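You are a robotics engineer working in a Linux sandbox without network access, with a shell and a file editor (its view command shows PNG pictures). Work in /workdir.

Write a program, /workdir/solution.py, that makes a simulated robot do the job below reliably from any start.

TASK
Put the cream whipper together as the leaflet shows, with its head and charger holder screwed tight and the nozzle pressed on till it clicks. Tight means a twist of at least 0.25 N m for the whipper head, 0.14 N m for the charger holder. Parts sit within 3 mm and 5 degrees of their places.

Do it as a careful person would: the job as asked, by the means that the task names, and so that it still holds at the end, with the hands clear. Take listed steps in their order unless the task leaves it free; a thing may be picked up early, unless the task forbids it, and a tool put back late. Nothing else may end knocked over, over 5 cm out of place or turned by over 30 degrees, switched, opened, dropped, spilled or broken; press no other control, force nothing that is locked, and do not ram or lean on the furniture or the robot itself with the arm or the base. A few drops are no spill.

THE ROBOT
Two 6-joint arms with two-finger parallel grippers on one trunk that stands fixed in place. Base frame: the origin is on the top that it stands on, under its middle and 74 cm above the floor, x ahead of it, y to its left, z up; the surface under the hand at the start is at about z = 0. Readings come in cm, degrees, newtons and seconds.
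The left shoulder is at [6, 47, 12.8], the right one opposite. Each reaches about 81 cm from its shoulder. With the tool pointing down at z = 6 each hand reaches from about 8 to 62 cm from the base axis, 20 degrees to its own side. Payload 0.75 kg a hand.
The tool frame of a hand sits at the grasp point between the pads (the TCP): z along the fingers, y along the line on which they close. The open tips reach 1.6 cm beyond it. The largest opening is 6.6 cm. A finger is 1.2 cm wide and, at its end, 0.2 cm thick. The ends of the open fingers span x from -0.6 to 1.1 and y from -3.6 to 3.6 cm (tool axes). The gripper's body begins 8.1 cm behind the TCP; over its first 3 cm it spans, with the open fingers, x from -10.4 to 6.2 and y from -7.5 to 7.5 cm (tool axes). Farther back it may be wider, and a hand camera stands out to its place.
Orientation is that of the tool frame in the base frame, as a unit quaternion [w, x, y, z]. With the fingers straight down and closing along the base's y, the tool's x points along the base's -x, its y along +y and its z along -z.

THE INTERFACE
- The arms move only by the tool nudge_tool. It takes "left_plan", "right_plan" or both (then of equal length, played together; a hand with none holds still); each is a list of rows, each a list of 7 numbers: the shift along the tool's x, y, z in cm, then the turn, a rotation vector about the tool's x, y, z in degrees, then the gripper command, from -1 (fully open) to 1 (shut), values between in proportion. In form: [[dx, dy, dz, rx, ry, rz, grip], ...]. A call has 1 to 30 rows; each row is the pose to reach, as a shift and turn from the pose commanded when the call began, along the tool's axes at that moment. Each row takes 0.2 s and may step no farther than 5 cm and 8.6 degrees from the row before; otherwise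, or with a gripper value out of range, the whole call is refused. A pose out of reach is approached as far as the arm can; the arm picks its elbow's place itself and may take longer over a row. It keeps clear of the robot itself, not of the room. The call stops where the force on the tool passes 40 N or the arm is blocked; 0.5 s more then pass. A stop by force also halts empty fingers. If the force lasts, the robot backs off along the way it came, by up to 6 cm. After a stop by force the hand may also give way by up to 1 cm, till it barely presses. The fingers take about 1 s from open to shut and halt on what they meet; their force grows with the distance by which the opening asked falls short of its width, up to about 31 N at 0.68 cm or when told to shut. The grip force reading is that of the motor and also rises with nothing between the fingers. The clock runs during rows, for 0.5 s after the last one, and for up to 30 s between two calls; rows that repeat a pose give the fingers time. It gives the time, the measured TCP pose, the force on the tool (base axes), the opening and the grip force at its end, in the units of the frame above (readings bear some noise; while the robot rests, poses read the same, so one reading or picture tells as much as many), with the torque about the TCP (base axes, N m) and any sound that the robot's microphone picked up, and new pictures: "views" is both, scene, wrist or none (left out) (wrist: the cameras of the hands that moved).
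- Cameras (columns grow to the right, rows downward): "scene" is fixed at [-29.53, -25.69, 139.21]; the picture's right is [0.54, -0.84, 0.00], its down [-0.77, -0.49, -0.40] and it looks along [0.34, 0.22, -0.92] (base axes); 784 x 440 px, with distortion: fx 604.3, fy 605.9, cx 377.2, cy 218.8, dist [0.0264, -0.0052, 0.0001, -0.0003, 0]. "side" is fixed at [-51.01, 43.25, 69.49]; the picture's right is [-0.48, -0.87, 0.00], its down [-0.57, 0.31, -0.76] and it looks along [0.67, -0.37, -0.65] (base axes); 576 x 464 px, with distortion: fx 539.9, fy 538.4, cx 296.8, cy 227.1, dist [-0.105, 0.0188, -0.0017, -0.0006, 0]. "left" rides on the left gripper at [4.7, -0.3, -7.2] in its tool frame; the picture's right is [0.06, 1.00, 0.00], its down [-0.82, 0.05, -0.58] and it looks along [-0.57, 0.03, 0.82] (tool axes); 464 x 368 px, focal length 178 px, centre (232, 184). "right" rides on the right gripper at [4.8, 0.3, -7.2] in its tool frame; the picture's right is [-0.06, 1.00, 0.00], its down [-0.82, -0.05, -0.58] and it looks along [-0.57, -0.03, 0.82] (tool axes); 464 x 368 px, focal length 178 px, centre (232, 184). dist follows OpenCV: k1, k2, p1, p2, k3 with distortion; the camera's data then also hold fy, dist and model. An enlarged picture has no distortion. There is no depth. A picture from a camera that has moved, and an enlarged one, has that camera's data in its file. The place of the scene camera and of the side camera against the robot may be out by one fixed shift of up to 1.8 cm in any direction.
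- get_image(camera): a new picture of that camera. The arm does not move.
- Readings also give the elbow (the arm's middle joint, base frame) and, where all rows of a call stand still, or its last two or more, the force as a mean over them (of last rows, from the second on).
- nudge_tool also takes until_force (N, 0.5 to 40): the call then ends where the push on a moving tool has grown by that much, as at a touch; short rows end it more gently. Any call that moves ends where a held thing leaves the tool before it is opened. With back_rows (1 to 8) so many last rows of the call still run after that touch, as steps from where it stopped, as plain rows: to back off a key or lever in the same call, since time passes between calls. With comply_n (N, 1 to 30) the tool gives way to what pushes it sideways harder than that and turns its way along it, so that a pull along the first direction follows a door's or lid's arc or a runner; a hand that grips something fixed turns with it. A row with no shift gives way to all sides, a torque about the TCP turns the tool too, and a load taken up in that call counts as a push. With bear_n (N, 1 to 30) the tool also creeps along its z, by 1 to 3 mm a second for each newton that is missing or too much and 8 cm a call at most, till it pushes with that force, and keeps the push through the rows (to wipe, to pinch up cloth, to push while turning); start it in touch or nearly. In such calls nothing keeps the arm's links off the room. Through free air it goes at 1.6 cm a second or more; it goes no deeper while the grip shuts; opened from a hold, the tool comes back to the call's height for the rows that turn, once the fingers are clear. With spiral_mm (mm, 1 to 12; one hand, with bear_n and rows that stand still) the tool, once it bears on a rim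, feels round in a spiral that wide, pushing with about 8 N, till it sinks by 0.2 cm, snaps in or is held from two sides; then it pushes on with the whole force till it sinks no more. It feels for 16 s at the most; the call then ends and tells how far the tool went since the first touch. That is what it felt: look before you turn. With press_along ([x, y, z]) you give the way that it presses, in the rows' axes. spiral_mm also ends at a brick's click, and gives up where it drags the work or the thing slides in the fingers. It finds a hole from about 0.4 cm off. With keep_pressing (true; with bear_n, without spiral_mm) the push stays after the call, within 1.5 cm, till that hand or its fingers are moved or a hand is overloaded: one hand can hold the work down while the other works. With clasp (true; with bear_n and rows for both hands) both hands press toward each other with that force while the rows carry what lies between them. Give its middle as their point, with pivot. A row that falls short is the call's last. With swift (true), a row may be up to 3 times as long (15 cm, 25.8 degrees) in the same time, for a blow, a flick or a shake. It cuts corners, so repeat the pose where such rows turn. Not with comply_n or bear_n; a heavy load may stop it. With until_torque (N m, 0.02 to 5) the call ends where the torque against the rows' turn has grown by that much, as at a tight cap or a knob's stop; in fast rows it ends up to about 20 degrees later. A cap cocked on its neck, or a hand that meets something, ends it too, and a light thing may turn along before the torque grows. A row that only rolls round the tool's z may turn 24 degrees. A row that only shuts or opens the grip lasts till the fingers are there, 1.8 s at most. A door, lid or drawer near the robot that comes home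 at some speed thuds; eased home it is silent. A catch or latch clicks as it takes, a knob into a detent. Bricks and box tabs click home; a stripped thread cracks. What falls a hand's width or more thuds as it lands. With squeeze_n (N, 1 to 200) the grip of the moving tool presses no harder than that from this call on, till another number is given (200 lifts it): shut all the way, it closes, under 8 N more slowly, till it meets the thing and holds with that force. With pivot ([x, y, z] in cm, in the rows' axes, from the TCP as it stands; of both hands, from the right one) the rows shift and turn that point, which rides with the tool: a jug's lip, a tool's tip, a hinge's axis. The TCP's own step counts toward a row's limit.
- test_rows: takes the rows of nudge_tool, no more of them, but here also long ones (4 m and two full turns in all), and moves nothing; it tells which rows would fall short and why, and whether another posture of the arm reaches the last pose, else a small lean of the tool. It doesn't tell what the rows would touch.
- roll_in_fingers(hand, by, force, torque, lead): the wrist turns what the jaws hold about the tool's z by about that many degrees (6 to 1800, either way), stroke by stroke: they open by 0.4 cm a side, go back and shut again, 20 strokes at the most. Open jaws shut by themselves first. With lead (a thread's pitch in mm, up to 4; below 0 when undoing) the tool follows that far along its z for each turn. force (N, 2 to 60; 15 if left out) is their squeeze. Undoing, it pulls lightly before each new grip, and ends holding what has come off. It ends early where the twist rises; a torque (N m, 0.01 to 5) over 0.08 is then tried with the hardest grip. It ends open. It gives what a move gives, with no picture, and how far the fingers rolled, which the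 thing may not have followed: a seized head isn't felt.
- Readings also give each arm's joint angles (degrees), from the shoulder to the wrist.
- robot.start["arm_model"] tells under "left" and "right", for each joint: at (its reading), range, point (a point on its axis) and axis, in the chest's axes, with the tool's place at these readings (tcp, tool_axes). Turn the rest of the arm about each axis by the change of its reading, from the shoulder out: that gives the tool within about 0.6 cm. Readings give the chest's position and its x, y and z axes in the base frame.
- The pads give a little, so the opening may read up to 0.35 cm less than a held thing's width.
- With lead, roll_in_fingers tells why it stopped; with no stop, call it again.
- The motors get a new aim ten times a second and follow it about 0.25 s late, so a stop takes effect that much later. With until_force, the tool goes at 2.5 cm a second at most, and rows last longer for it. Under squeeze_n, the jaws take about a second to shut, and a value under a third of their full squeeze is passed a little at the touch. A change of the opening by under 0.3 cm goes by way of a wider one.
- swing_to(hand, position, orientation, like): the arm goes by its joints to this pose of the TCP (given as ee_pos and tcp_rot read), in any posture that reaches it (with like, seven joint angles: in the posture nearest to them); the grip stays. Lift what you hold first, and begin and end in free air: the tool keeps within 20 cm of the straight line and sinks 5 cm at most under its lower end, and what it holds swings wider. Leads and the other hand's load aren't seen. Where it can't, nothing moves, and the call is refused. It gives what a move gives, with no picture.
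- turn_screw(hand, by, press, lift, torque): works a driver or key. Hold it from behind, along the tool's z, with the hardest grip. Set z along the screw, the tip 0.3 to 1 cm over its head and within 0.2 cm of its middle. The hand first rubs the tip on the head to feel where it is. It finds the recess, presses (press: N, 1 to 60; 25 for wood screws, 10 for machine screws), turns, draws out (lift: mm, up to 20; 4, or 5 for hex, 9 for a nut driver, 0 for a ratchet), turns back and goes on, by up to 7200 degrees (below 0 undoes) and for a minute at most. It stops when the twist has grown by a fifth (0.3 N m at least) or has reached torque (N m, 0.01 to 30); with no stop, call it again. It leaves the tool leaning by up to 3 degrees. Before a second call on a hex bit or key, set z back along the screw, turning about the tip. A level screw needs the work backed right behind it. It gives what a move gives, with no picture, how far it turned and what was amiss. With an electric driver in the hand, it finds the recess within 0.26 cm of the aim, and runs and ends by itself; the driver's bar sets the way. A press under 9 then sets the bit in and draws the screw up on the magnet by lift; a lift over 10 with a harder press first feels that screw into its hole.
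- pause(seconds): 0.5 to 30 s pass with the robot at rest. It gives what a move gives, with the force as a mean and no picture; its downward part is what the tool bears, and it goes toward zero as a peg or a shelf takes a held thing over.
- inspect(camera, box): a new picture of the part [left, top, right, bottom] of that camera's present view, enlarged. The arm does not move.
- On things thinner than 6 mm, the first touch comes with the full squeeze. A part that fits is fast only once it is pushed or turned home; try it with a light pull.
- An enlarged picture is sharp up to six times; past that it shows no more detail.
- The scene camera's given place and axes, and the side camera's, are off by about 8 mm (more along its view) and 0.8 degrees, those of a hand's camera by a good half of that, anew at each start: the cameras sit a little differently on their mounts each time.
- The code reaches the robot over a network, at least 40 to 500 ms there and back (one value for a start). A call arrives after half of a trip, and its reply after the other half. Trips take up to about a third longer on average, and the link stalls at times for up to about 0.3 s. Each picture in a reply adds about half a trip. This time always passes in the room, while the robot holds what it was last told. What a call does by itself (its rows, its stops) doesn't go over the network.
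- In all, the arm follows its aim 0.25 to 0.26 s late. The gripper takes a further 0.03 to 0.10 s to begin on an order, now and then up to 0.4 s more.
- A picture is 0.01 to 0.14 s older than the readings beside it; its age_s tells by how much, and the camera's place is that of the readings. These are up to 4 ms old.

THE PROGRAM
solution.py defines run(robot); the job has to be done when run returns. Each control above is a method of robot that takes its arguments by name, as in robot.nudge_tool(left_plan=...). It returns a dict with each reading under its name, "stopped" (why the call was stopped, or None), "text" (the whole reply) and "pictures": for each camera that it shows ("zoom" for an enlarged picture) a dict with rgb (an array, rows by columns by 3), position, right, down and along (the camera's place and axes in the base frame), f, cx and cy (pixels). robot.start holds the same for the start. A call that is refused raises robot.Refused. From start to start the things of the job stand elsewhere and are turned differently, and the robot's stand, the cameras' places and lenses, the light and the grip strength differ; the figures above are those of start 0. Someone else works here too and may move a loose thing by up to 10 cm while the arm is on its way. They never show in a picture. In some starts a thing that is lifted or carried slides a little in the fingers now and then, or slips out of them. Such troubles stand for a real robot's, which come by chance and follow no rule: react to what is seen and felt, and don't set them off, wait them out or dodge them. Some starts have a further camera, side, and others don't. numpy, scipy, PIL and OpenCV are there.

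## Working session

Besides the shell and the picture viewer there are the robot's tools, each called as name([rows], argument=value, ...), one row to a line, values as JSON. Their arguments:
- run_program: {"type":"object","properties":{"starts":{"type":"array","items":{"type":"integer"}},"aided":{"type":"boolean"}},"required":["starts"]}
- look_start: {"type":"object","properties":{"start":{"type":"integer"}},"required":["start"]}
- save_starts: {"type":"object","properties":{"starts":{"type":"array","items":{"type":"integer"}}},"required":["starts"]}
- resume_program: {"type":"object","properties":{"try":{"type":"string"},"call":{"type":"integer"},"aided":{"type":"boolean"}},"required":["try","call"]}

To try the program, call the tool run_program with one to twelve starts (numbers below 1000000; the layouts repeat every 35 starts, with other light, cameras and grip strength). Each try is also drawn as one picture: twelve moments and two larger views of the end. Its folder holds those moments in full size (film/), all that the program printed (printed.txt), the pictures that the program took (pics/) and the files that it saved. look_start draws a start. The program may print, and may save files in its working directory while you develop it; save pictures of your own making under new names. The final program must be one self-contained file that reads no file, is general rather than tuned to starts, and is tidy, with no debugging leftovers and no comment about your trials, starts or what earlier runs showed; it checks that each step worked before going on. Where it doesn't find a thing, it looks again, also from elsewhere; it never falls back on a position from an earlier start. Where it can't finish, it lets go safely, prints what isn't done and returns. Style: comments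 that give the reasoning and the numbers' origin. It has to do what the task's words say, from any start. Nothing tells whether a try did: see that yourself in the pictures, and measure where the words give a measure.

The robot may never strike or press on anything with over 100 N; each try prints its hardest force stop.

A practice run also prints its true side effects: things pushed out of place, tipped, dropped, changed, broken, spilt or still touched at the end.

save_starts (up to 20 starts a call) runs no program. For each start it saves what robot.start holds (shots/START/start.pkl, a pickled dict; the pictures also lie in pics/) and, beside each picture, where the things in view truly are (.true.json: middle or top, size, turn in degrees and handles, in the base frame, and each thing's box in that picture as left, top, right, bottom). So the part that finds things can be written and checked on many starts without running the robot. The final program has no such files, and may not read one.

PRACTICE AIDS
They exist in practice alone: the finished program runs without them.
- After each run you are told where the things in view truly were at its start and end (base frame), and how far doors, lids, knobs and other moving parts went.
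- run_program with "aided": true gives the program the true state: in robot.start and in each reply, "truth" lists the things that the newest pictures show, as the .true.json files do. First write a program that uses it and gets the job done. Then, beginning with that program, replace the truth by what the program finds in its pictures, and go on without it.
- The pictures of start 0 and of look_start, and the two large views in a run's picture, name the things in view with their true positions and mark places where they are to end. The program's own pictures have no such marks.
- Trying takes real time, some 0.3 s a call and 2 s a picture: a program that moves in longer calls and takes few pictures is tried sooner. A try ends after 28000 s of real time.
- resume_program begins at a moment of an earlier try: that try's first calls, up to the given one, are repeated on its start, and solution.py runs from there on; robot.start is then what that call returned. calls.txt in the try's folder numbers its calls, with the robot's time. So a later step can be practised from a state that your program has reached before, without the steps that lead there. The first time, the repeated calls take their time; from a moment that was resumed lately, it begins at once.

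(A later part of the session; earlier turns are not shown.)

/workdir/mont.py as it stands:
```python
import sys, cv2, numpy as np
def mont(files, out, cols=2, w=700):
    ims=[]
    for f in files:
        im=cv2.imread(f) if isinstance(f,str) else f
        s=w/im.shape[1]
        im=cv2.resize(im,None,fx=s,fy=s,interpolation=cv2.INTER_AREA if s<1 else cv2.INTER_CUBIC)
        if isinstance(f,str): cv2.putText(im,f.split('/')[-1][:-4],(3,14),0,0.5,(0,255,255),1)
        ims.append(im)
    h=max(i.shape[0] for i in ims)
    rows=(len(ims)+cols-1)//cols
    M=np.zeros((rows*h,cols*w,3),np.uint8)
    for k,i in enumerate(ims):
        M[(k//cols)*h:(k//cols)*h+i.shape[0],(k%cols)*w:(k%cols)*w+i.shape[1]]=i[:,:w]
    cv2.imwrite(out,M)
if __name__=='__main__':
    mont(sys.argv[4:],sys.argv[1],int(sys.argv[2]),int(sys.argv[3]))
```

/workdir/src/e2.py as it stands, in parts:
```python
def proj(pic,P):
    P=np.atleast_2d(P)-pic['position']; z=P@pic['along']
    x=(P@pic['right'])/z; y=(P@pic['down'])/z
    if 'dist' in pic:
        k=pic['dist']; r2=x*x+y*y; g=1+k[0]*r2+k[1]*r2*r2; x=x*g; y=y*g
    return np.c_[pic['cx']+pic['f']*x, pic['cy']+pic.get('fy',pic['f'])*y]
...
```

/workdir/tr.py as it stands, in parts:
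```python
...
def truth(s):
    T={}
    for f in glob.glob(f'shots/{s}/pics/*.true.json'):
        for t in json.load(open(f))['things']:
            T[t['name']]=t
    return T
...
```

View /workdir/v/a.png

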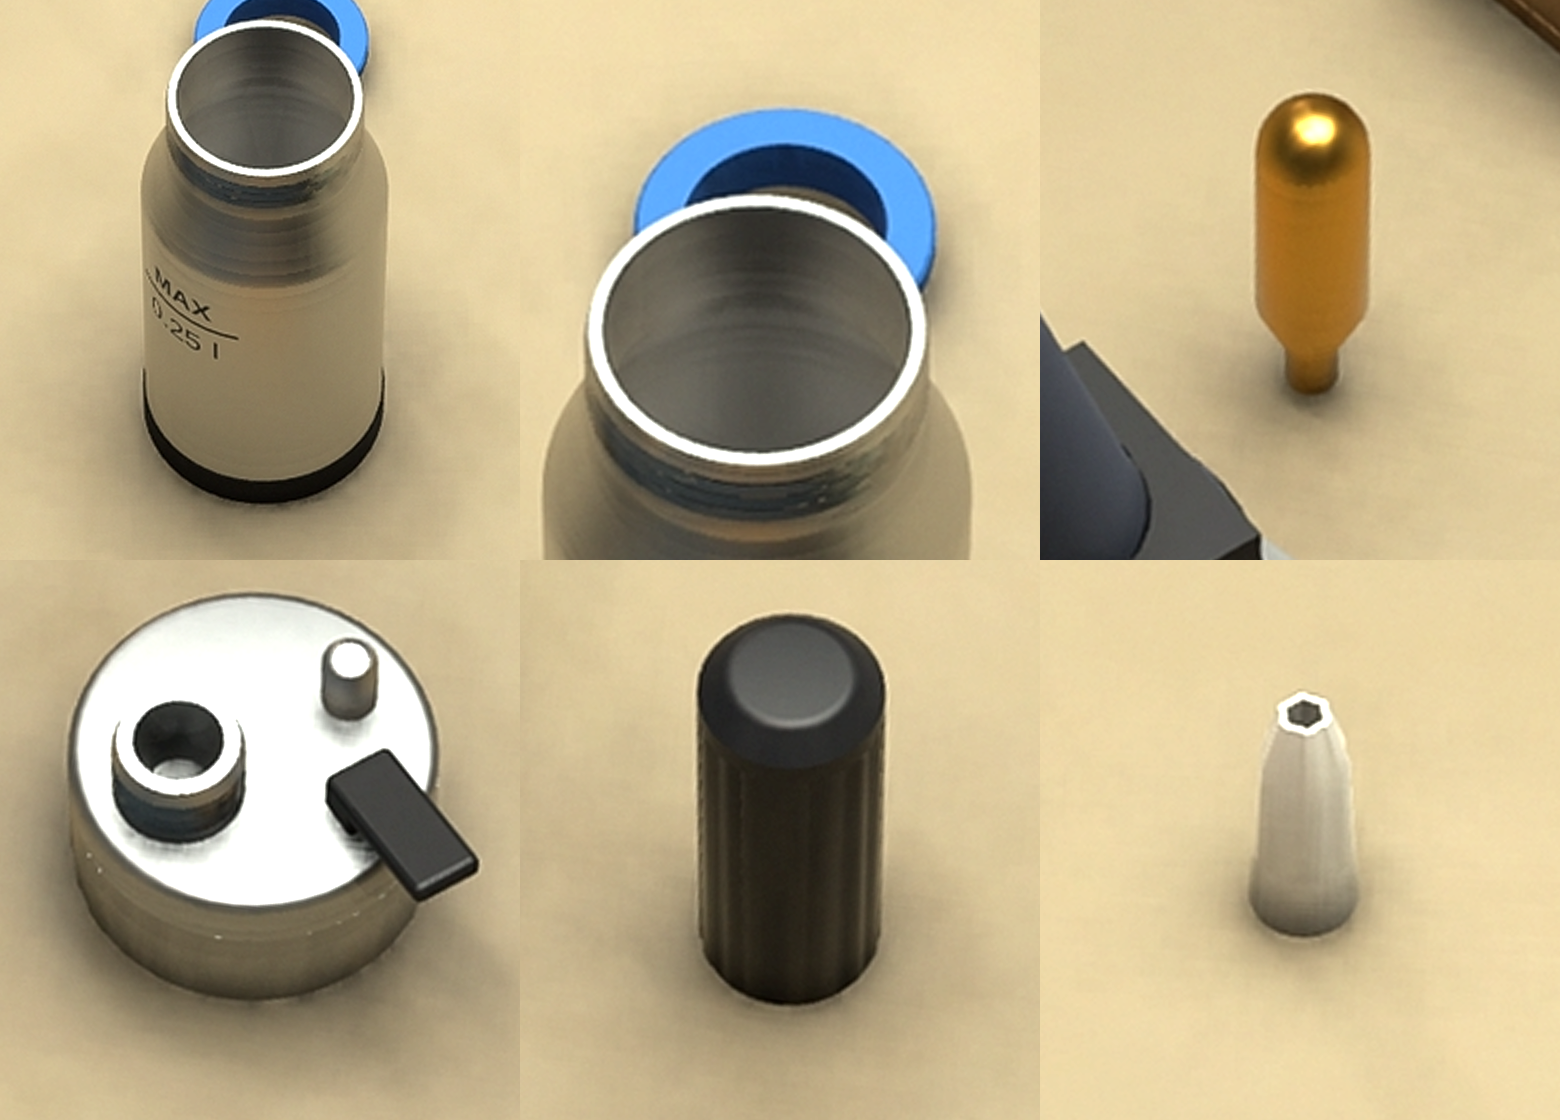

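```bash
cd /workdir; cat > src/a_math.py <<'EOF'
import cv2
import numpy as np
from scipy import ndimage
from scipy.optimize import least_squares
from scipy.spatial.transform import Rotation

UP = np.array([0.0, 0.0, 1.0])


# ---------------------------------------------------------------- poses (cm, degrees)

def vec(*v):
    return np.array(v, float)


def unit(v):
    return v / np.maximum(np.linalg.norm(v, axis=-1, keepdims=True), 1e-9)


def norm(v):
    return float(np.linalg.norm(v))


def turn(v):
    """Rotation matrix of a rotation vector in degrees."""
    return cv2.Rodrigues(np.radians(np.asarray(v, float)))[0]


def turn_of(R):
    return np.degrees(Rotation.from_matrix(R).as_rotvec())


def spin(angle):
    return turn([0, 0, angle])


def between(a, b):
    """The shortest rotation that takes direction a to direction b."""
    axis = np.cross(unit(a), unit(b))
    return turn(unit(axis) * np.degrees(np.arctan2(norm(axis), unit(a) @ unit(b))))


def angle_between(a, b):
    return float(np.degrees(np.arccos(np.clip(unit(a) @ unit(b), -1, 1))))


def bearing(v):
    return float(np.degrees(np.arctan2(v[1], v[0])))


def wrap(angle, period=360.0):
    return (angle + period / 2) % period - period / 2


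class Pose:
    """A rigid placement; a @ b chains two of them, a(points) maps points."""

    def __init__(self, p=(0, 0, 0), R=np.eye(3)):
        self.p, self.R = np.array(p, float), np.array(R, float)

    def __matmul__(self, other):
        return Pose(self(other.p), self.R @ other.R)

    def __call__(self, points):
        return np.asarray(points, float) @ self.R.T + self.p

    def inv(self):
        return Pose(-self.R.T @ self.p, self.R.T)

    def moved(self, shift, rotation=(0, 0, 0)):
        """Shifted and turned about its own origin, both given in the outer axes."""
        return Pose(self.p + shift, turn(rotation) @ self.R)

    @property
    def axis(self):
        return self.R[:, 2]

    @property
    def yaw(self):
        return bearing(self.R[:, 0])
EOF
cat > src/b_vision.py <<'EOF'


# ---------------------------------------------------------------- pictures and outlines

class View:
    """A picture and its camera. Edges are sought in two channels: brightness and warmth (red against blue)."""

    def __init__(self, picture, pose=None):
        self.rgb = picture["rgb"]
        self.h, self.w = self.rgb.shape[:2]
        axes = np.c_[picture["right"], picture["down"], picture["along"]]
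        self.given = Pose(picture["position"], Rotation.from_matrix(axes).as_matrix())
        self.pose = pose or self.given
        self.f = vec(picture["f"], picture.get("fy", picture["f"]))
        self.centre = vec(picture["cx"], picture["cy"]) - 0.5  # array indices name pixel centres
        self.k = list(picture.get("dist", (0, 0)))[:2]
        self.blind = None  # mask of pixels that the fingers cover
        self._slopes = {}

    def pixels(self, points):
        q = self.pose.inv()(points)
        xy = q[..., :2] / np.maximum(q[..., 2:], 0.5)
        r2 = np.minimum((xy ** 2).sum(-1, keepdims=True), 1.0)
        return self.centre + self.f * xy * (1 + self.k[0] * r2 + self.k[1] * r2 ** 2)

    def rays(self, pixels):
        xy = raw = (np.asarray(pixels, float) - self.centre) / self.f
        for _ in range(4 if any(self.k) else 0):
            r2 = (xy ** 2).sum(-1, keepdims=True)
            xy = raw / (1 + self.k[0] * r2 + self.k[1] * r2 ** 2)
        return np.concatenate([xy, np.ones_like(xy[..., :1])], -1) @ self.pose.R.T

    def on_level(self, pixels, z):
        """Where the pixels' rays meet the level plane at height z."""
        d = self.rays(pixels)
        return self.pose.p + d * ((z - self.pose.p[2]) / np.minimum(d[..., 2], -1e-3))[..., None]

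    def scale(self, point):
        """Pixels per cm at a point."""
        return self.f[0] / max((point - self.pose.p) @ self.pose.axis, 1.0)

    def inside(self, uv, margin=2):
        return ((uv[..., 0] > margin) & (uv[..., 0] < self.w - 1 - margin)
                & (uv[..., 1] > margin) & (uv[..., 1] < self.h - 1 - margin))

    def slopes(self, blur):
        """Gradients (brightness u, v, warmth u, v), scaled so that a step reads as its relative height."""
        if blur not in self._slopes:
            rgb = self.rgb.astype(np.float32)
            grey = cv2.GaussianBlur(rgb.mean(2), (0, 0), blur)
            floor = 0.25 * np.percentile(grey, 75) + 4  # keeps the grain of dark areas from counting
            warm = cv2.GaussianBlur(rgb[..., 0] - rgb[..., 2], (0, 0), blur) / (grey + floor)
            level = cv2.GaussianBlur(grey, (0, 0), 2 * blur + 1) + floor
            gain = 2.5 * np.hypot(blur, 0.8) / 8
            self._slopes[blur] = gain * np.dstack([
                cv2.Sobel(grey, -1, 1, 0) / level, cv2.Sobel(grey, -1, 0, 1) / level,
                cv2.Sobel(warm, -1, 1, 0), cv2.Sobel(warm, -1, 0, 1)])
        return self._slopes[blur]

    def edge_strength(self, uv, normal, cue, blur):
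        """How well pixels uv (n, m, 2) show an edge with these normals (n, 2) and cues (n, 2)."""
        uv = uv.astype(np.float32)
        g = cv2.remap(self.slopes(blur), uv[..., 0], uv[..., 1], cv2.INTER_LINEAR)
        nu, nv = normal[:, :1], normal[:, 1:]
        across = np.stack([g[..., 0] * nu + g[..., 1] * nv, g[..., 2] * nu + g[..., 3] * nv])
        along = np.stack([g[..., 1] * nu - g[..., 0] * nv, g[..., 3] * nu - g[..., 2] * nv])
        w = cue.T[:, :, None]
        signed = (w * across).sum(0) - np.abs((w * along).sum(0))
        either = np.hypot(*across) - np.hypot(*along)
        return np.maximum(np.where(cue.any(1)[:, None], signed, either), 0)


# What changes on crossing an edge outward, as weights on (brightness, warmth).
ANY, LIGHTER, DARKER = (0, 0), (1, 0), (-1, 0)
FROM_BLUE, TO_BLUE, FROM_GOLD, FROM_WHITE = (0, 0.7), (0, -0.7), (0, -0.8), (-0.6, 1.6)


class Shape:
    """A part as turned solids plus the marked edges that show well in a picture."""

    def __init__(self, solids, rings=(), lines=(), blocks=()):
        # solid: (centre xy, closed profile [(r, z)] running outward, up and back in, cue or None, z range)
        # ring: (centre xy, r, z, cue); line: (start, end, outward, cue); block: (pose, half sizes)
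        self.solids = [(vec(*c, 0), np.array(p, float), cue, span) for c, p, cue, span in solids]
        self.rings, self.lines, self.blocks = rings, lines, blocks
        self.height = max(p[:, 1].max() for _, p, _, _ in self.solids)
        self.radius = max(p[:, 0].max() + norm(c) for c, p, _, _ in self.solids)
        self.middle = vec(0, 0, self.height / 2)
        self.sections = []
        for _, profile, _, _ in self.solids:  # cross-sections at 0.2 mm, shaved so that an edge can't hide itself
            both = np.r_[profile, profile[::-1] * (-1, 1)]
            mask = np.zeros((int(self.height * 50) + 10, 400), np.uint8)
            cv2.fillPoly(mask, [np.int32(np.round(both * 50)) + (200, 5)], 1)
            self.sections.append(cv2.erode(mask, np.ones((3, 3), np.uint8))[:, 200:] > 0)

    def contains(self, q):
        hit = np.zeros(q.shape[:-1], bool)
        for (c, _, _, _), section in zip(self.solids, self.sections):
            i = np.clip(np.round(q[..., 2] * 50).astype(int) + 5, 0, len(section) - 1)
            j = np.minimum(np.round(np.hypot(q[..., 0] - c[0], q[..., 1] - c[1]) * 50).astype(int), 199)
            hit |= section[i, j]
        for pose, half in self.blocks:
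            hit |= (np.abs(pose.inv()(q)) < np.array(half) - 0.03).all(-1)
        return hit

    def hides(self, points, eye):
        """Which points (own frame) this shape hides from the eye."""
        d = unit(eye - points)
        reach = np.hypot(self.radius, self.height / 2) + 1.5
        start = np.maximum(((self.middle - points) * d).sum(1) - reach, 0.06)
        t = start[:, None] + 2 * reach * np.linspace(0, 1, 70) ** 1.5
        return self.contains(points[:, None] + t[..., None] * d[:, None]).any(1)

    def outline(self, eye, step):
        """Rows (point, tangent, outward, cue, edge number) of the edges seen from the eye, in the own frame."""
        rows = []

        def add(points, tangent, outward, cue, number):
            n = len(points)
            rows.append(np.c_[points, np.broadcast_to(tangent, (n, 3)), np.broadcast_to(outward, (n, 3)),
                              np.broadcast_to(cue, (n, 2)), np.full(n, number)])

        def circle(r):
            a = np.linspace(0, 2 * np.pi, max(10, int(2 * np.pi * r / step)), endpoint=False)
            return np.c_[np.cos(a), np.sin(a), 0 * a], np.c_[-np.sin(a), np.cos(a), 0 * a]

        def spaced(a, b):
            n = max(1, int(round(norm(b - a) / step)))
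            return a + (b - a) * ((np.arange(n) + 0.5) / n)[:, None]

        for number, (c, r, z, cue) in enumerate(self.rings):
            radial, tangent = circle(r)
            add(vec(*c, z) + r * radial, tangent, radial, cue, number)
        for number, (a, b, outward, cue) in enumerate(self.lines, 50):
            add(spaced(a, b), unit(b - a), outward, cue, number)
        for index, (c, profile, cue, span) in enumerate(self.solids):
            if cue is None:
                continue
            e = eye - c
            rho, phi = max(np.hypot(e[0], e[1]), 1e-6), np.arctan2(e[1], e[0])
            normals = unit(np.diff(profile, axis=0))[:, ::-1] * (1, -1)
            for i, ((r, z), (nr, nz)) in enumerate(zip(profile, normals)):
                r2, z2 = profile[i + 1]
                number = 100 * (index + 1) + i
                if i and r > 0 and span[0] <= z <= span[1]:  # a corner is outline where one of its faces turns away
                    radial, tangent = circle(r)
                    mr, mz = normals[i - 1]
                    lean = radial @ e - r
                    keep = (mr * lean + mz * (e[2] - z)) * (nr * lean + nz * (e[2] - z)) < 0
                    if mr * nz - mz * nr > 0 and keep.any():
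                        add((c + z * UP + r * radial)[keep], tangent[keep],
                            ((nr + mr) * radial + (nz + mz) * UP)[keep], cue, number)
                cosine = (nr * r + nz * (z - e[2])) / (nr * rho) if nr > 0.05 else 2
                if abs(cosine) < 1 and span[0] <= min(z, z2) and max(z, z2) <= span[1]:
                    for a in (phi + np.arccos(cosine), phi - np.arccos(cosine)):  # the two grazing lines of a cone
                        radial = vec(np.cos(a), np.sin(a), 0)
                        p, q = c + r * radial + z * UP, c + r2 * radial + z2 * UP
                        add(spaced(p, q), unit(q - p), nr * radial + nz * UP, cue, number + 50)
        rows = np.concatenate(rows) if rows else np.zeros((0, 12))
        return rows[~self.hides(rows[:, :3], eye)]


class Outline:
    """The edges of a placed shape that a view should show."""

    def __init__(self, view, shape, pose, others=(), spacing=4.0, clip=True):
        step = np.clip(spacing / view.scale(pose(shape.middle)), 0.06, 0.7)
        rows = shape.outline(pose.inv()(view.pose.p), step)
        self.total = max(len(rows), 1)
        points = pose(rows[:, :3])
        keep = (points - view.pose.p) @ view.pose.axis > 1
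        for other, place in others:
            keep &= ~other.hides(place.inv()(points), place.inv()(view.pose.p))
        uv = view.pixels(points)
        if clip:
            keep &= view.inside(uv)
            if view.blind is not None:
                keep[keep] = ~view.blind[uv[keep, 1].astype(int), uv[keep, 0].astype(int)]
        rows, self.points, self.uv = rows[keep], points[keep], uv[keep]
        self.local, self.cue, self.number = rows[:, :3], rows[:, 9:11], rows[:, 11].astype(int)
        tangent = view.pixels(self.points + 0.01 * rows[:, 3:6] @ pose.R.T) - self.uv
        outward = view.pixels(self.points + 0.01 * rows[:, 6:9] @ pose.R.T) - self.uv
        normal = unit(tangent[:, ::-1] * (1, -1))
        self.normal = normal * np.where((normal * outward).sum(1) < 0, -1, 1)[:, None]
        self.view = view

    def __len__(self):
        return len(self.uv)

    def offsets(self, reach):
        """For each point the distance (px, outward) to the likeliest edge within reach, and the trust in it."""
        blur = 0.8 if reach < 5 else 1.5
        t = np.arange(-1.5 * reach - 1, 1.5 * reach + 1.01, 0.5)
        s = self.view.edge_strength(self.uv[:, None] + t[:, None] * self.normal[:, None], self.normal, self.cue, blur)
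        peak = np.zeros(s.shape, bool)
        peak[:, 1:-1] = (s[:, 1:-1] >= s[:, :-2]) & (s[:, 1:-1] > s[:, 2:])
        merit = peak * s ** 2 / (s ** 2 + 0.12 ** 2)
        best = np.clip((merit * np.exp(-0.5 * (t / reach) ** 2)).argmax(1), 2, len(t) - 3)
        n = np.arange(len(s))
        left, mid, right = s[n, best - 2], s[n, best], s[n, best + 2]
        shift = np.clip(0.5 * (right - left) / np.maximum(2 * mid - left - right, 1e-6), -0.5, 0.5)
        return t[best] + shift, merit[n, best]

    def best_shift(self, reach, blur=1.5):
        """The shift in the picture (px) that lays the outline best on edges, and its merit (0 to 1)."""
        axis = np.arange(-reach, reach + 0.01, max(blur, reach / 45))
        shifts = np.stack(np.meshgrid(axis, axis), -1).reshape(-1, 2)
        pick = slice(None, None, max(1, len(self) // 120))
        s = self.view.edge_strength(self.uv[pick, None] + shifts, self.normal[pick], self.cue[pick], blur)
        merit = (s / (s + 0.1)).mean(0) * (1 - 0.1 * (shifts ** 2).sum(1) / reach ** 2)
        return shifts[merit.argmax()], float(merit.max())

    def sensitivity(self, origin):
        """Outward pixel motion per cm of shift and per degree of turn about the origin (n, 6)."""
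        d = np.stack([((self.view.pixels(self.points + 0.01 * e) - self.uv) * self.normal).sum(1) / 0.01
                      for e in np.eye(3)], 1)
        return np.c_[d, np.radians(np.cross(self.points - origin, d))]
EOF
cat > src/c_parts.py <<'EOF'


# ---------------------------------------------------------------- the parts (cm; measured in enlarged pictures)

MID = (0, 0)
ALL = (-1, 99)
HEAD_TOP, INLET_TOP, STEM_TOP = 2.9, 4.1, 4.0
INLET, STEM = (1.4, 0), (-1.7, 0)


def lever():
    pose = Pose((0, 2.8, 3.8), turn([17, 0, 0]))
    half = vec(0.55, 1.45, 0.18)
    corners = [pose(half * s) for s in ((-1, -1, 1), (1, -1, 1), (1, 1, 1), (-1, 1, 1))]
    lines = [(a, b, np.cross(b - a, pose.axis), LIGHTER) for a, b in zip(corners, corners[1:] + corners[:1])]
    return dict(lines=lines, blocks=[(pose, half)])


BOTTLE = Shape([(MID, [(0, 0), (3.08, 0), (3.08, 0.8), (3.0, 0.8), (3.0, 9.6), (2.92, 10.3), (2.35, 11.6), (2.35, 13.4),
                       (2.13, 13.4), (2.13, 2), (0, 2)], ANY, (5, 11))],
               [(MID, 2.13, 13.4, LIGHTER), (MID, 2.33, 13.4, DARKER), (MID, 3.08, 0, LIGHTER), (MID, 3.0, 0.8, DARKER)])
GASKET = Shape([(MID, [(1.5, 0), (1.85, 0), (2.05, 0.4), (2.05, 0.8), (2.35, 0.8), (2.35, 1.05), (2.3, 1.1), (1.5, 1.1), (1.5, 0)],
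                 FROM_BLUE, (0.7, 1.2))],
               [(MID, 1.5, 1.1, TO_BLUE), (MID, 1.5, 0, TO_BLUE)])
HEAD = Shape([(MID, [(0, 0), (2.9, 0), (2.9, HEAD_TOP - 0.12), (2.78, HEAD_TOP), (0, HEAD_TOP)], ANY, ALL),
              (INLET, [(0, 2), (1.02, 2), (1.02, INLET_TOP - 0.1), (0.92, INLET_TOP), (0.7, INLET_TOP), (0.48, INLET_TOP - 0.3), (0.48, 3), (0, 3)], None, ALL),
              (STEM, [(0, 2), (0.43, 2), (0.43, STEM_TOP - 0.15), (0.3, STEM_TOP), (0, STEM_TOP)], None, ALL)],
             [(MID, 2.78, HEAD_TOP, DARKER), (INLET, 0.7, INLET_TOP, LIGHTER), (INLET, 0.92, INLET_TOP, DARKER),
              (INLET, 1.02, HEAD_TOP, LIGHTER), (STEM, 0.3, STEM_TOP, DARKER), (STEM, 0.43, HEAD_TOP, LIGHTER)], **lever())
CHARGER = Shape([(MID, [(0, 0), (0.43, 0), (0.43, 0.9), (0.9, 1.9), (0.9, 5.6), (0.83, 5.95), (0.64, 6.24), (0.35, 6.43), (0, 6.5)],
                  FROM_GOLD, ALL)])
HOLDER = Shape([(MID, [(0, 0), (1.43, 0), (1.43, 6.7), (0.95, 7.2), (0, 7.2)], LIGHTER, ALL)])
NOZZLE = Shape([(MID, [(0, 0), (0.87, 0), (0.75, 1.0), (0.7, 3.0), (0.43, 4.4), (0.27, 4.4), (0.27, 3), (0, 3)], FROM_WHITE, ALL)],
               [(MID, 0.27, 4.4, LIGHTER)])
EOF
cat > dv.py <<'EOF'
import sys,glob,pickle,json,time,os
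for _f in sorted(glob.glob('/workdir/src/[a-k]_*.py')): exec(compile(open(_f).read(),_f,'exec'))
from mont import mont
np.set_printoptions(precision=2, suppress=True, linewidth=170)
SH={'whipper bottle':BOTTLE,'whipper gasket':GASKET,'whipper head':HEAD,'gas charger':CHARGER,'charger holder':HOLDER,'whipper nozzle':NOZZLE}
def q2R(q): return Rotation.from_quat([q[1], q[2], q[3], q[0]]).as_matrix()
def tpose(t):
    p=vec(*t['centre'][:2],t['foot_top_z'][0]); R=spin(t['yaw'])
    if 'head' in t['name']: p=p-R@vec(0,0.65,0)
    return Pose(p,R)
def draw(view,items,S=2,gain=1.3,col=(0,255,0),im=None):
    if im is None: im=np.clip(cv2.resize(view.rgb[...,::-1],None,fx=S,fy=S,interpolation=cv2.INTER_CUBIC)*float(gain),0,255).astype('u1')
    for sh,po in items:
        o=Outline(view,sh,po,[x for x in items if x[1] is not po],spacing=8/S)
        for u in (o.uv+.5)*S-.5: cv2.circle(im,tuple(np.int32(u*16)),12,col,-1,cv2.LINE_AA,4)
    return im
def crop(im,view,P,half,S=2):
    u=(view.pixels(P)+.5)*S; h=int(half*view.scale(P)*S)
    return cv2.getRectSubPix(im,(2*h,2*h),tuple(map(float,u)))
def qfit(view,sh,po,sig,reach=30,others=()):
    sig=np.array(sig,float)
    if reach:
        o=Outline(view,sh,po,others,clip=False); s,m=o.best_shift(reach)
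        c=po(sh.middle); d=view.rays(view.pixels(c)+s); po=po.moved(view.pose.p+d*((c-view.pose.p)@view.pose.axis)-c)
    x=np.zeros(6)
    for r in (8,6,4,3,2,1.5,1.5):
        o=Outline(view,sh,po,others); e,w=o.offsets(r); J=o.sensitivity(po.p)
        w=w/(1+(e/(r/2))**2)
        dx=np.linalg.solve(J.T@(w[:,None]*J)/4+np.diag(sig**-2),J.T@(w*e)/4-x/sig**2); x+=dx; po=po.moved(dx[:3],dx[3:])
    return po,float((w*(abs(e)<1.2)).mean())
EOF
cat > t1.py <<'EOF'
from dv import *
L=pickle.load(open('runs/004_start6/log.pkl','rb'))
ims=[]
for t,r in L:
    if t.split()[0] in('side','scene','z') and (len(sys.argv)<2 or any(a in t for a in sys.argv[1:])):
        n=t.split(' ',1)[1]; v=View(r['pictures']['zoom']); T={x['name']:x for x in r['truth']}[n]
        k=t[0]=='z'
        po,m=qfit(v,SH[n],tpose(T),[1,1,1,3,3,3] if k else [2,2,1,.3,.3,3],100)
        print(t,po.p-tpose(T).p,turn_of(po.R@tpose(T).R.T),round(m,2))
        ims.append(crop(draw(v,[(SH[n],po)],3),v,po(SH[n].middle),max(SH[n].height*.5,SH[n].radius*1.45),3))
mont(ims,'v/a.png',4,400)
EOF
python3 t1.py head bottle gasket
```

```text
side whipper bottle [0.51 0.3  0.25] [ 0.25 -0.15  0.  ] 0.75
scene whipper bottle [ 0.18 -0.02  0.44] [ 0.14  0.01 -0.  ] 0.83
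side whipper gasket [0.31 0.16 0.46] [ 0. -0.  0.] 0.31
scene whipper gasket [ 0.09 -0.04  0.59] [ 0.01 -0.04 -0.  ] 0.46
side whipper head [ 0.74  0.51 -0.34] [ 0.02  0.19 -1.29] 0.45
scene whipper head [ 0.37  0.04 -0.19] [ 0.05  0.16 -0.95] 0.48
z whipper head [-0.8  -0.78 -0.83] [-2.19  2.45 -2.65] 0.48
z whipper head [-0.5  -0.62 -0.81] [-2.45  2.19 -2.92] 0.36
z whipper bottle [-1.46  0.01 -0.7 ] [-0.02  2.72  0.  ] 0.81
z whipper bottle [-1.22  0.04 -0.7 ] [0.   2.67 0.  ] 0.78
z whipper gasket [-0.95  0.1  -0.78] [6.76 2.79 0.06] 0.4
z whipper gasket [-0.64  0.   -0.87] [ 6.54  2.99 -0.01] 0.31
```

View /workdir/v/a.png

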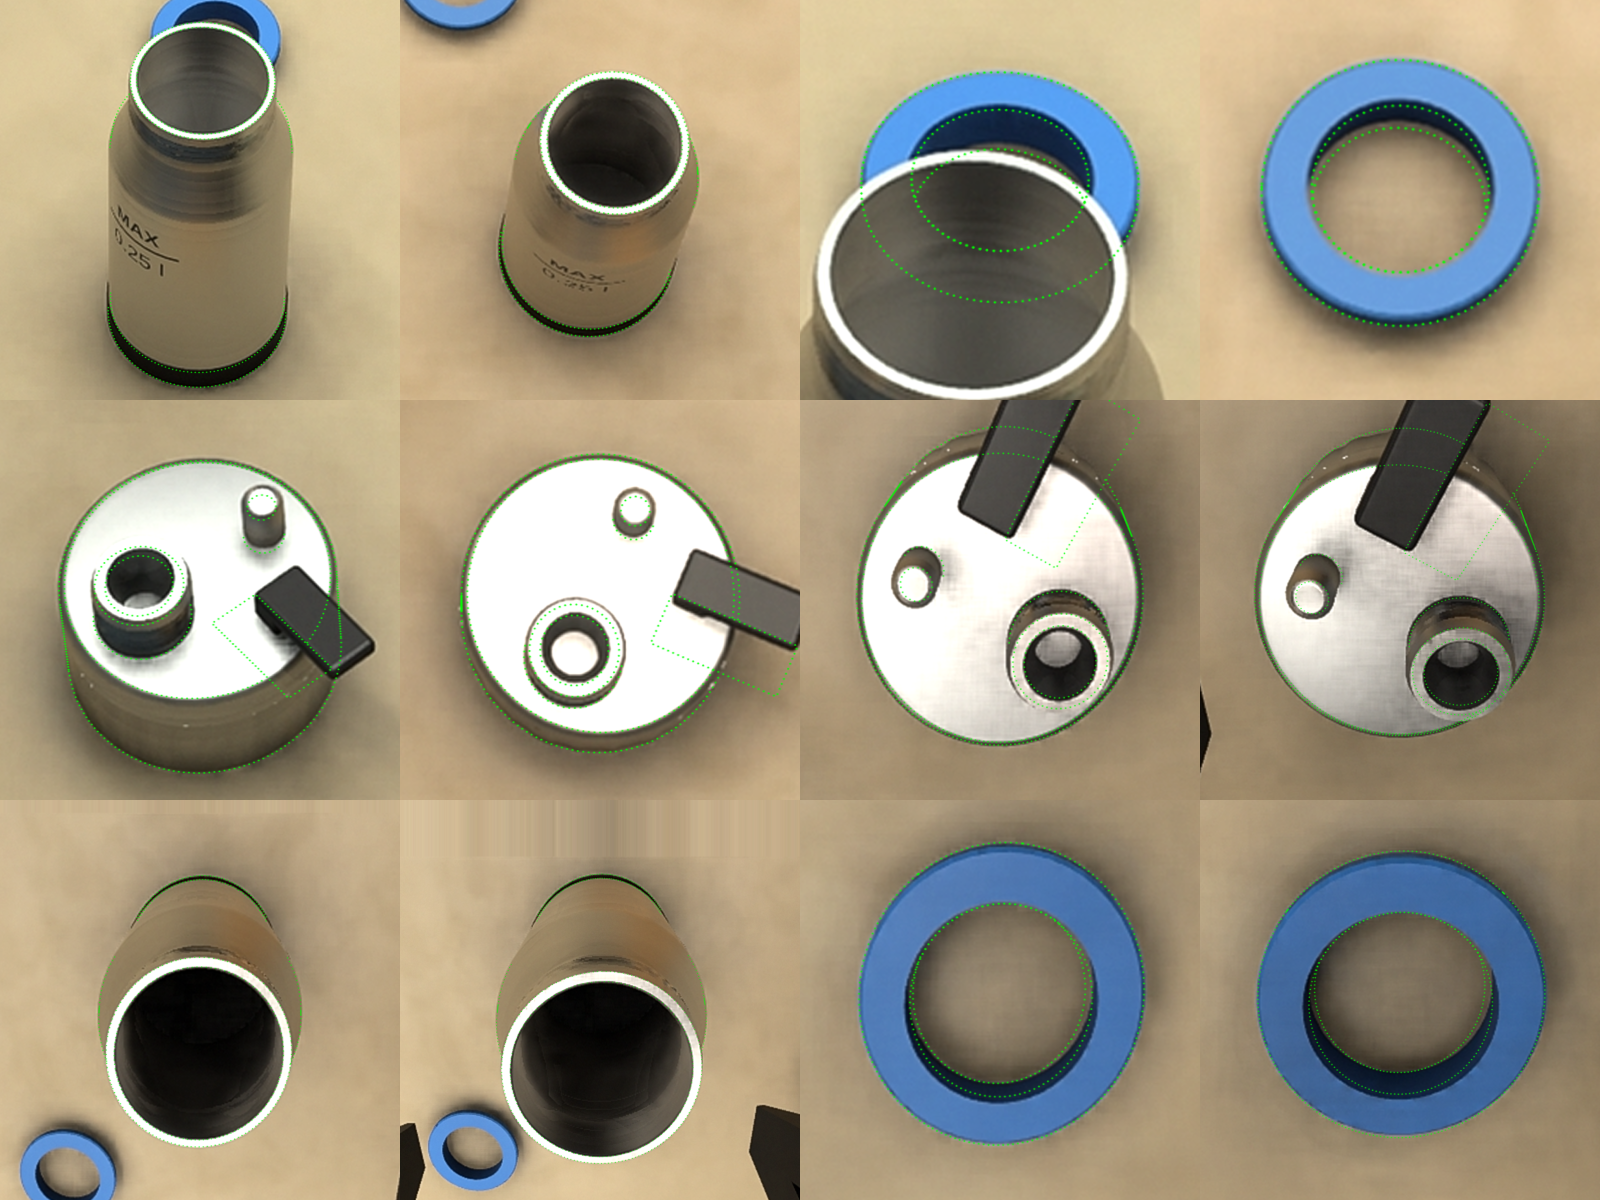

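```bash
cd /workdir; sed -i 's/Pose((0, 2.8, 3.8)/Pose((-0.85, 2.85, 3.8)/; s/(0.7, INLET_TOP), (0.48/(0.62, INLET_TOP), (0.48/; s/(INLET, 0.7, INLET_TOP/(INLET, 0.62, INLET_TOP/; s/(1.5, 0)/(1.56, 0)/g; s/(1.5, 1.1)/(1.56, 1.1)/; s/MID, 1.5,/MID, 1.56,/g' src/c_parts.py
cat > t2.py <<'EOF'
from dv import *
from PIL import Image
def load(f):
    d=json.load(open(f[:-4]+'.json')); d={k:(np.array(v) if isinstance(v,list) else v) for k,v in d.items()}; d['rgb']=np.array(Image.open(f).convert('RGB')); return d
def data():
    L=pickle.load(open('runs/004_start6/log.pkl','rb')); D=[]
    for t,r in L:
        if t.split()[0] in('side','scene','z'):
            n=t.split(' ',1)[1]
            if t=='side whipper gasket': continue
            D.append((n,View(r['pictures']['zoom']),tpose({x['name']:x for x in r['truth']}[n]),t[0]=='z'))
    from tr import truth
    T=truth(0)
    for k,n in ((10,'whipper head'),(15,'whipper head'),(11,'gas charger'),(12,'whipper bottle'),(12,'charger holder'),(13,'whipper gasket'),(14,'whipper nozzle')):
        D.append((n,View(load(f'runs/002_start0/pics/{k:03d}_zoom.png')),tpose(T[n]),False))
    return D
def shapefit(name,D,ims):
    sh=SH[name]; obs=[]
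    for n,v,po,k in D:
        if n!=name: continue
        sig=[1,1,1,3,3,3] if k else [2,2,.7,.3,.3,3]
        p2,m=qfit(v,sh,po,sig,100); print('  ',k,p2.p-po.p,turn_of(p2.R@po.R.T),round(m,2))
        ims.append(crop(draw(v,[(sh,p2)],3),v,p2(sh.middle),max(sh.height*.5,sh.radius*1.45),3))
        o=Outline(v,sh,p2,spacing=2); e,w=o.offsets(3); obs.append((o,e,w,o.sensitivity(p2.p),p2,np.array(sig,float),np.r_[p2.p-po.p,turn_of(p2.R@po.R.T)]))
    ids=sorted(set(np.concatenate([o[0].number for o in obs]))); n=6*len(obs)+4*len(ids)
    rows=[];E=[];W=[]; pr=np.zeros(n); x0=np.zeros(n); pr[6*len(obs):]=np.tile([.1,.1,.1,.1],len(ids))
    for j,i in enumerate(ids):
        if i>=100 or (i<50 and sh.rings[i][0]==MID): pr[6*len(obs)+4*j+2:6*len(obs)+4*j+4]=1e-4
        if i>=100 and i%100>=50: pr[6*len(obs)+4*j+1]=1e-4
    for a,(o,e,w,J,po,sig,xx) in enumerate(obs):
        M=np.zeros((len(o),n)); M[:,6*a:6*a+6]=J; pr[6*a:6*a+6]=sig; x0[6*a:6*a+6]=xx; d=J[:,:3]@po.R
        for j,i in enumerate(ids):
            m=o.number==i; c=vec(*sh.rings[i][0],0) if i<50 else vec(0,0,0)
            rad=unit((o.local[m]-c)*(1,1,0))*(0 if 50<=i<100 else 1)
            M[m,6*len(obs)+4*j:6*len(obs)+4*j+4]=np.c_[(d[m]*rad).sum(1),d[m,2],d[m,0],d[m,1]]
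        rows.append(M);E.append(e);W.append(w)
    M=np.concatenate(rows);e=np.concatenate(E);w0=np.concatenate(W);x=np.zeros(n)
    for it in range(8):
        w=w0/(1+((e-M@x)/(2 if it<3 else .7))**2)/4
        x=np.linalg.solve(M.T@(w[:,None]*M)+np.diag(pr**-2),M.T@(w*e)-x0/pr**2)
    num=np.concatenate([o[0].number for o in obs])
    for j,i in enumerate(ids):
        desc=sh.rings[i][:3] if i<50 else '' if i<100 else sh.solids[i//100-1][1][i%50]
        print(name,i,desc,'dr dz dx dy',np.round(x[6*len(obs)+4*j:][:4],3).tolist(),'n',(num==i).sum(),'w',round(4*w[num==i].mean(),2))
if __name__=='__main__':
    D=data(); ims=[]
    for n in SH:
        if any(a in n for a in sys.argv[1:]): shapefit(n,D,ims)
    mont(ims,'v/a.png',5,320)
EOF
python3 t2.py head gasket bottle
```

```text
   False [0.5  0.3  0.26] [ 0.25 -0.15  0.  ] 0.76
   False [ 0.19 -0.02  0.41] [ 0.14  0.02 -0.  ] 0.83
   True [-1.46  0.01 -0.7 ] [-0.02  2.72  0.  ] 0.81
   True [-1.22  0.04 -0.7 ] [0.   2.67 0.  ] 0.78
   False [-0.6   0.36  0.55] [ 0.04 -0.24  0.  ] 0.51
whipper bottle 0 ((0, 0), 2.13, 13.4) dr dz dx dy [0.013, -0.047, -0.0, -0.0] n 804 w 0.87
whipper bottle 1 ((0, 0), 2.33, 13.4) dr dz dx dy [0.016, -0.047, 0.0, 0.0] n 881 w 0.81
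whipper bottle 2 ((0, 0), 3.08, 0) dr dz dx dy [0.046, -0.019, -0.0, 0.0] n 496 w 0.86
whipper bottle 3 ((0, 0), 3.0, 0.8) dr dz dx dy [0.056, 0.176, 0.0, -0.0] n 481 w 0.89
whipper bottle 104 [3.  9.6] dr dz dx dy [0.051, -0.001, 0.0, 0.0] n 116 w 0.66
whipper bottle 105 [ 2.92 10.3 ] dr dz dx dy [0.017, -0.087, 0.0, -0.0] n 148 w 0.4
whipper bottle 154 [3.  9.6] dr dz dx dy [0.048, 0.0, 0.0, 0.0] n 84 w 0.7
   False [ 0.19 -0.03  0.35] [ 0.01 -0.06  0.  ] 0.65
   True [-0.95  0.07 -0.8 ] [3.4  2.18 0.  ] 0.65
   True [-0.62 -0.06 -0.81] [2.4  1.97 0.  ] 0.59
   False [-0.88  0.65  1.01] [-0.03 -0.23 -0.  ] 0.58
whipper gasket 0 ((0, 0), 1.56, 1.1) dr dz dx dy [0.009, 0.008, -0.0, -0.0] n 580 w 0.55
whipper gasket 1 ((0, 0), 1.56, 0) dr dz dx dy [0.06, 0.05, -0.0, -0.0] n 315 w 0.73
whipper gasket 104 [2.35 0.8 ] dr dz dx dy [-0.009, -0.119, 0.0, 0.0] n 332 w 0.68
whipper gasket 105 [2.35 1.05] dr dz dx dy [0.011, 0.033, 0.0, 0.0] n 542 w 0.91
whipper gasket 107 [1.56 1.1 ] dr dz dx dy [0.014, 0.018, -0.0, 0.0] n 246 w 0.83
whipper gasket 154 [2.35 0.8 ] dr dz dx dy [0.009, -0.0, 0.0, 0.0] n 30 w 0.91
   False [ 0.68  0.44 -0.16] [-0.05  0.18  0.02] 0.45
   False [ 0.35  0.05 -0.05] [0.01 0.15 0.66] 0.56
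   True [-0.83 -0.76 -0.83] [-1.53  3.5  -0.85] 0.5
   True [-0.55 -0.6  -0.83] [-1.84  3.44 -1.09] 0.4
   False [-0.93  0.48  0.52] [-0.27  0.    0.18] 0.36
   False [1.71 1.48 1.3 ] [-0.14 -0.29  1.66] 0.32
whipper head 0 ((0, 0), 2.78, 2.9) dr dz dx dy [0.002, -0.094, -0.0, -0.0] n 1390 w 0.74
whipper head 1 ((1.4, 0), 0.62, 4.1) dr dz dx dy [0.08, 0.192, -0.025, 0.004] n 340 w 0.54
whipper head 2 ((1.4, 0), 0.92, 4.1) dr dz dx dy [0.033, 0.188, -0.019, 0.0] n 508 w 0.52
whipper head 3 ((1.4, 0), 1.02, 2.9) dr dz dx dy [0.023, -0.015, -0.029, -0.005] n 290 w 0.79
whipper head 4 ((-1.7, 0), 0.3, 4.0) dr dz dx dy [-0.003, 0.046, -0.055, 0.024] n 163 w 0.72
whipper head 5 ((-1.7, 0), 0.43, 2.9) dr dz dx dy [0.007, -0.005, -0.054, 0.019] n 117 w 0.75
whipper head 50  dr dz dx dy [0.0, -0.031, 0.0, -0.013] n 97 w 0.71
whipper head 51  dr dz dx dy [0.0, -0.111, -0.079, 0.034] n 255 w 0.6
whipper head 52  dr dz dx dy [0.0, -0.049, 0.0, 0.009] n 84 w 0.53
whipper head 53  dr dz dx dy [0.0, -0.004, -0.165, 0.001] n 248 w 0.49
whipper head 101 [2.9 0. ] dr dz dx dy [0.003, -0.092, 0.0, 0.0] n 609 w 0.45
whipper head 102 [2.9  2.78] dr dz dx dy [0.006, -0.029, -0.0, -0.0] n 836 w 0.55
whipper head 103 [2.78 2.9 ] dr dz dx dy [0.003, -0.004, 0.0, 0.0] n 24 w 0.86
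whipper head 151 [2.9 0. ] dr dz dx dy [0.019, 0.0, 0.0, 0.0] n 471 w 0.33
whipper head 152 [2.9  2.78] dr dz dx dy [0.003, 0.0, 0.0, 0.0] n 6 w 0.91
```

```bash
cd /workdir; python3 - <<'EOF'
s=open('src/c_parts.py').read()
s=s.replace("[(0, 0), (3.08, 0), (3.08, 0.8), (3.0, 0.8), (3.0, 9.6), (2.92, 10.3), (2.35, 11.6), (2.35, 13.4),\n                       (2.13, 13.4), (2.13, 2), (0, 2)]","[(0, 0), (3.12, 0), (3.12, 0.95), (3.05, 1.0), (3.05, 9.7), (2.93, 10.25), (2.35, 11.6),\n                       (2.35, 13.4), (2.14, 13.4), (2.14, 2), (0, 2)]")
s=s.replace("[(MID, 2.13, 13.4, LIGHTER), (MID, 2.33, 13.4, DARKER), (MID, 3.08, 0, LIGHTER), (MID, 3.0, 0.8, DARKER)]","[(MID, 2.14, 13.4, LIGHTER), (MID, 2.34, 13.4, DARKER), (MID, 3.12, 0.02, LIGHTER), (MID, 3.05, 1.01, DARKER)]")
s=s.replace("[(1.56, 0), (1.85, 0), (2.05, 0.4), (2.05, 0.8), (2.35, 0.8), (2.35, 1.05), (2.3, 1.1), (1.56, 1.1), (1.56, 0)]","[(1.62, 0), (1.85, 0), (2.05, 0.4), (2.05, 0.66), (2.35, 0.66), (2.35, 1.06), (2.3, 1.1), (1.57, 1.1), (1.62, 0)]").replace("(0.7, 1.2))]","(0.6, 1.2))]")
s=s.replace("[(MID, 1.56, 1.1, TO_BLUE), (MID, 1.56, 0, TO_BLUE)]","[(MID, 1.62, 0.02, TO_BLUE)]")
s=s.replace("= 2.9, 4.1, 4.0","= 2.9, 4.4, 4.1").replace("(1.4, 0), (-1.7, 0)","(1.38, 0), (-1.75, 0)").replace("0.62, INLET","0.7, INLET").replace("0.92, INLET","0.95, INLET").replace("1.02,","1.04,").replace("(-0.85, 2.85, 3.8)","(-1.0, 2.85, 3.85)")
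open('src/c_parts.py','w').write(s)
EOF
python3 t2.py head charger nozzle
```

```text
   False [ 0.74  0.5  -0.33] [ 0.05  0.17 -0.04] 0.62
   False [ 0.37  0.05 -0.19] [ 0.03  0.09 -0.06] 0.67
   True [-0.78 -0.73 -0.88] [-1.2   2.08 -1.96] 0.58
   True [-0.5  -0.58 -0.86] [-1.57  2.23 -2.26] 0.5
   False [-0.83  0.35  0.37] [-0.18 -0.01 -0.59] 0.43
   False [1.68 1.44 1.54] [-0.14 -0.3   0.32] 0.37
whipper head 0 ((0, 0), 2.78, 2.9) dr dz dx dy [0.007, -0.011, -0.0, 0.0] n 1371 w 0.75
whipper head 1 ((1.38, 0), 0.7, 4.4) dr dz dx dy [0.012, -0.006, -0.014, 0.001] n 387 w 0.88
whipper head 2 ((1.38, 0), 0.95, 4.4) dr dz dx dy [0.009, -0.011, -0.012, -0.003] n 524 w 0.62
whipper head 3 ((1.38, 0), 1.04, 2.9) dr dz dx dy [0.006, 0.069, -0.013, -0.001] n 297 w 0.85
whipper head 4 ((-1.75, 0), 0.3, 4.1) dr dz dx dy [-0.0, 0.034, -0.018, 0.013] n 164 w 0.73
whipper head 5 ((-1.75, 0), 0.43, 2.9) dr dz dx dy [0.008, 0.077, -0.013, 0.009] n 117 w 0.75
whipper head 50  dr dz dx dy [0.0, -0.014, 0.0, -0.021] n 97 w 0.73
whipper head 51  dr dz dx dy [0.0, -0.094, 0.051, 0.028] n 256 w 0.56
whipper head 52  dr dz dx dy [0.0, -0.065, 0.0, 0.001] n 83 w 0.54
whipper head 53  dr dz dx dy [0.0, -0.01, -0.046, 0.003] n 248 w 0.58
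whipper head 101 [2.9 0. ] dr dz dx dy [0.006, -0.011, 0.0, 0.0] n 608 w 0.46
whipper head 102 [2.9  2.78] dr dz dx dy [0.028, -0.047, 0.0, -0.0] n 815 w 0.48
whipper head 103 [2.78 2.9 ] dr dz dx dy [0.043, 0.044, 0.0, 0.0] n 24 w 0.81
whipper head 151 [2.9 0. ] dr dz dx dy [0.018, 0.0, 0.0, -0.0] n 466 w 0.35
whipper head 152 [2.9  2.78] dr dz dx dy [0.029, 0.0, 0.0, 0.0] n 6 w 0.43
   False [ 0.73  0.68 -0.31] [ 0.09 -0.06 -0.  ] 0.39
   False [ 0.44  0.12 -0.24] [ 0.04 -0.03  0.  ] 0.38
   True [ 0.17 -0.38 -1.17] [-0.69  2.48 -0.  ] 0.64
   True [ 0.33 -0.33 -1.02] [-0.72  2.5  -0.  ] 0.61
   False [ 0.66  0.28 -0.39] [0.09 0.04 0.  ] 0.6
gas charger 101 [0.43 0.  ] dr dz dx dy [-0.047, 0.002, 0.0, -0.0] n 62 w 0.54
gas charger 103 [0.9 1.9] dr dz dx dy [-0.034, 0.015, -0.0, -0.0] n 133 w 0.4
gas charger 104 [0.9 5.6] dr dz dx dy [-0.037, 0.007, -0.0, -0.0] n 51 w 0.84
gas charger 105 [0.83 5.95] dr dz dx dy [-0.027, -0.013, -0.0, 0.0] n 99 w 0.84
gas charger 106 [0.64 6.24] dr dz dx dy [-0.018, -0.012, 0.0, 0.0] n 28 w 0.84
gas charger 151 [0.43 0.  ] dr dz dx dy [-0.035, 0.0, 0.0, -0.0] n 40 w 0.61
gas charger 152 [0.43 0.9 ] dr dz dx dy [-0.019, 0.0, 0.0, -0.0] n 58 w 0.73
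gas charger 153 [0.9 1.9] dr dz dx dy [-0.034, -0.0, -0.0, 0.0] n 500 w 0.69
gas charger 154 [0.9 5.6] dr dz dx dy [-0.024, -0.0, -0.0, -0.0] n 42 w 0.83
gas charger 155 [0.83 5.95] dr dz dx dy [-0.015, -0.0, -0.0, 0.0] n 18 w 0.84
   False [0.38 0.22 0.42] [ 0.16  0.05 -0.  ] 0.87
   False [0.24 0.06 0.3 ] [ 0.13  0.09 -0.  ] 0.84
   True [-0.17 -0.61 -0.62] [-0.97  2.09 -0.  ] 0.82
   True [ 0.12 -0.53 -0.66] [-1.04  1.81  0.  ] 0.82
   False [-0.87  0.49  0.71] [ 0.09 -0.07  0.  ] 0.69
charger holder 101 [1.43 0.  ] dr dz dx dy [0.0, -0.011, 0.0, -0.0] n 270 w 0.65
charger holder 102 [1.43 6.7 ] dr dz dx dy [0.008, -0.016, 0.0, 0.0] n 299 w 0.96
charger holder 103 [0.95 7.2 ] dr dz dx dy [0.006, 0.001, 0.0, -0.0] n 16 w 0.95
charger holder 151 [1.43 0.  ] dr dz dx dy [0.012, 0.0, -0.0, 0.0] n 890 w 0.83
charger holder 152 [1.43 6.7 ] dr dz dx dy [0.019, 0.0, 0.0, -0.0] n 18 w 0.94
   False [0.33 0.2  0.4 ] [-0.03 -0.04 -0.  ] 0.29
   False [0.31 0.04 0.14] [ 0.   -0.01 -0.  ] 0.33
   True [-1.09 -0.15 -0.43] [2.1  3.18 0.01] 0.4
   True [-0.84 -0.15 -0.6 ] [1.8  2.88 0.01] 0.31
   False [-0.23 -0.   -0.29] [ 0.05 -0.13 -0.  ] 0.19
whipper nozzle 0 ((0, 0), 0.27, 4.4) dr dz dx dy [0.001, -0.011, 0.0, -0.0] n 116 w 0.7
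whipper nozzle 101 [0.87 0.  ] dr dz dx dy [-0.061, -0.008, -0.0, 0.0] n 180 w 0.15
whipper nozzle 103 [0.7 3. ] dr dz dx dy [0.036, 0.012, -0.0, 0.0] n 44 w 0.24
whipper nozzle 104 [0.43 4.4 ] dr dz dx dy [-0.026, -0.006, 0.0, -0.0] n 68 w 0.59
whipper nozzle 105 [0.27 4.4 ] dr dz dx dy [0.003, -0.007, -0.0, -0.0] n 56 w 0.73
whipper nozzle 151 [0.87 0.  ] dr dz dx dy [0.047, 0.0, 0.0, 0.0] n 28 w 0.05
whipper nozzle 152 [0.75 1.  ] dr dz dx dy [0.037, 0.0, 0.0, -0.0] n 206 w 0.31
whipper nozzle 153 [0.7 3. ] dr dz dx dy [0.025, 0.0, 0.0, 0.0] n 154 w 0.26
```

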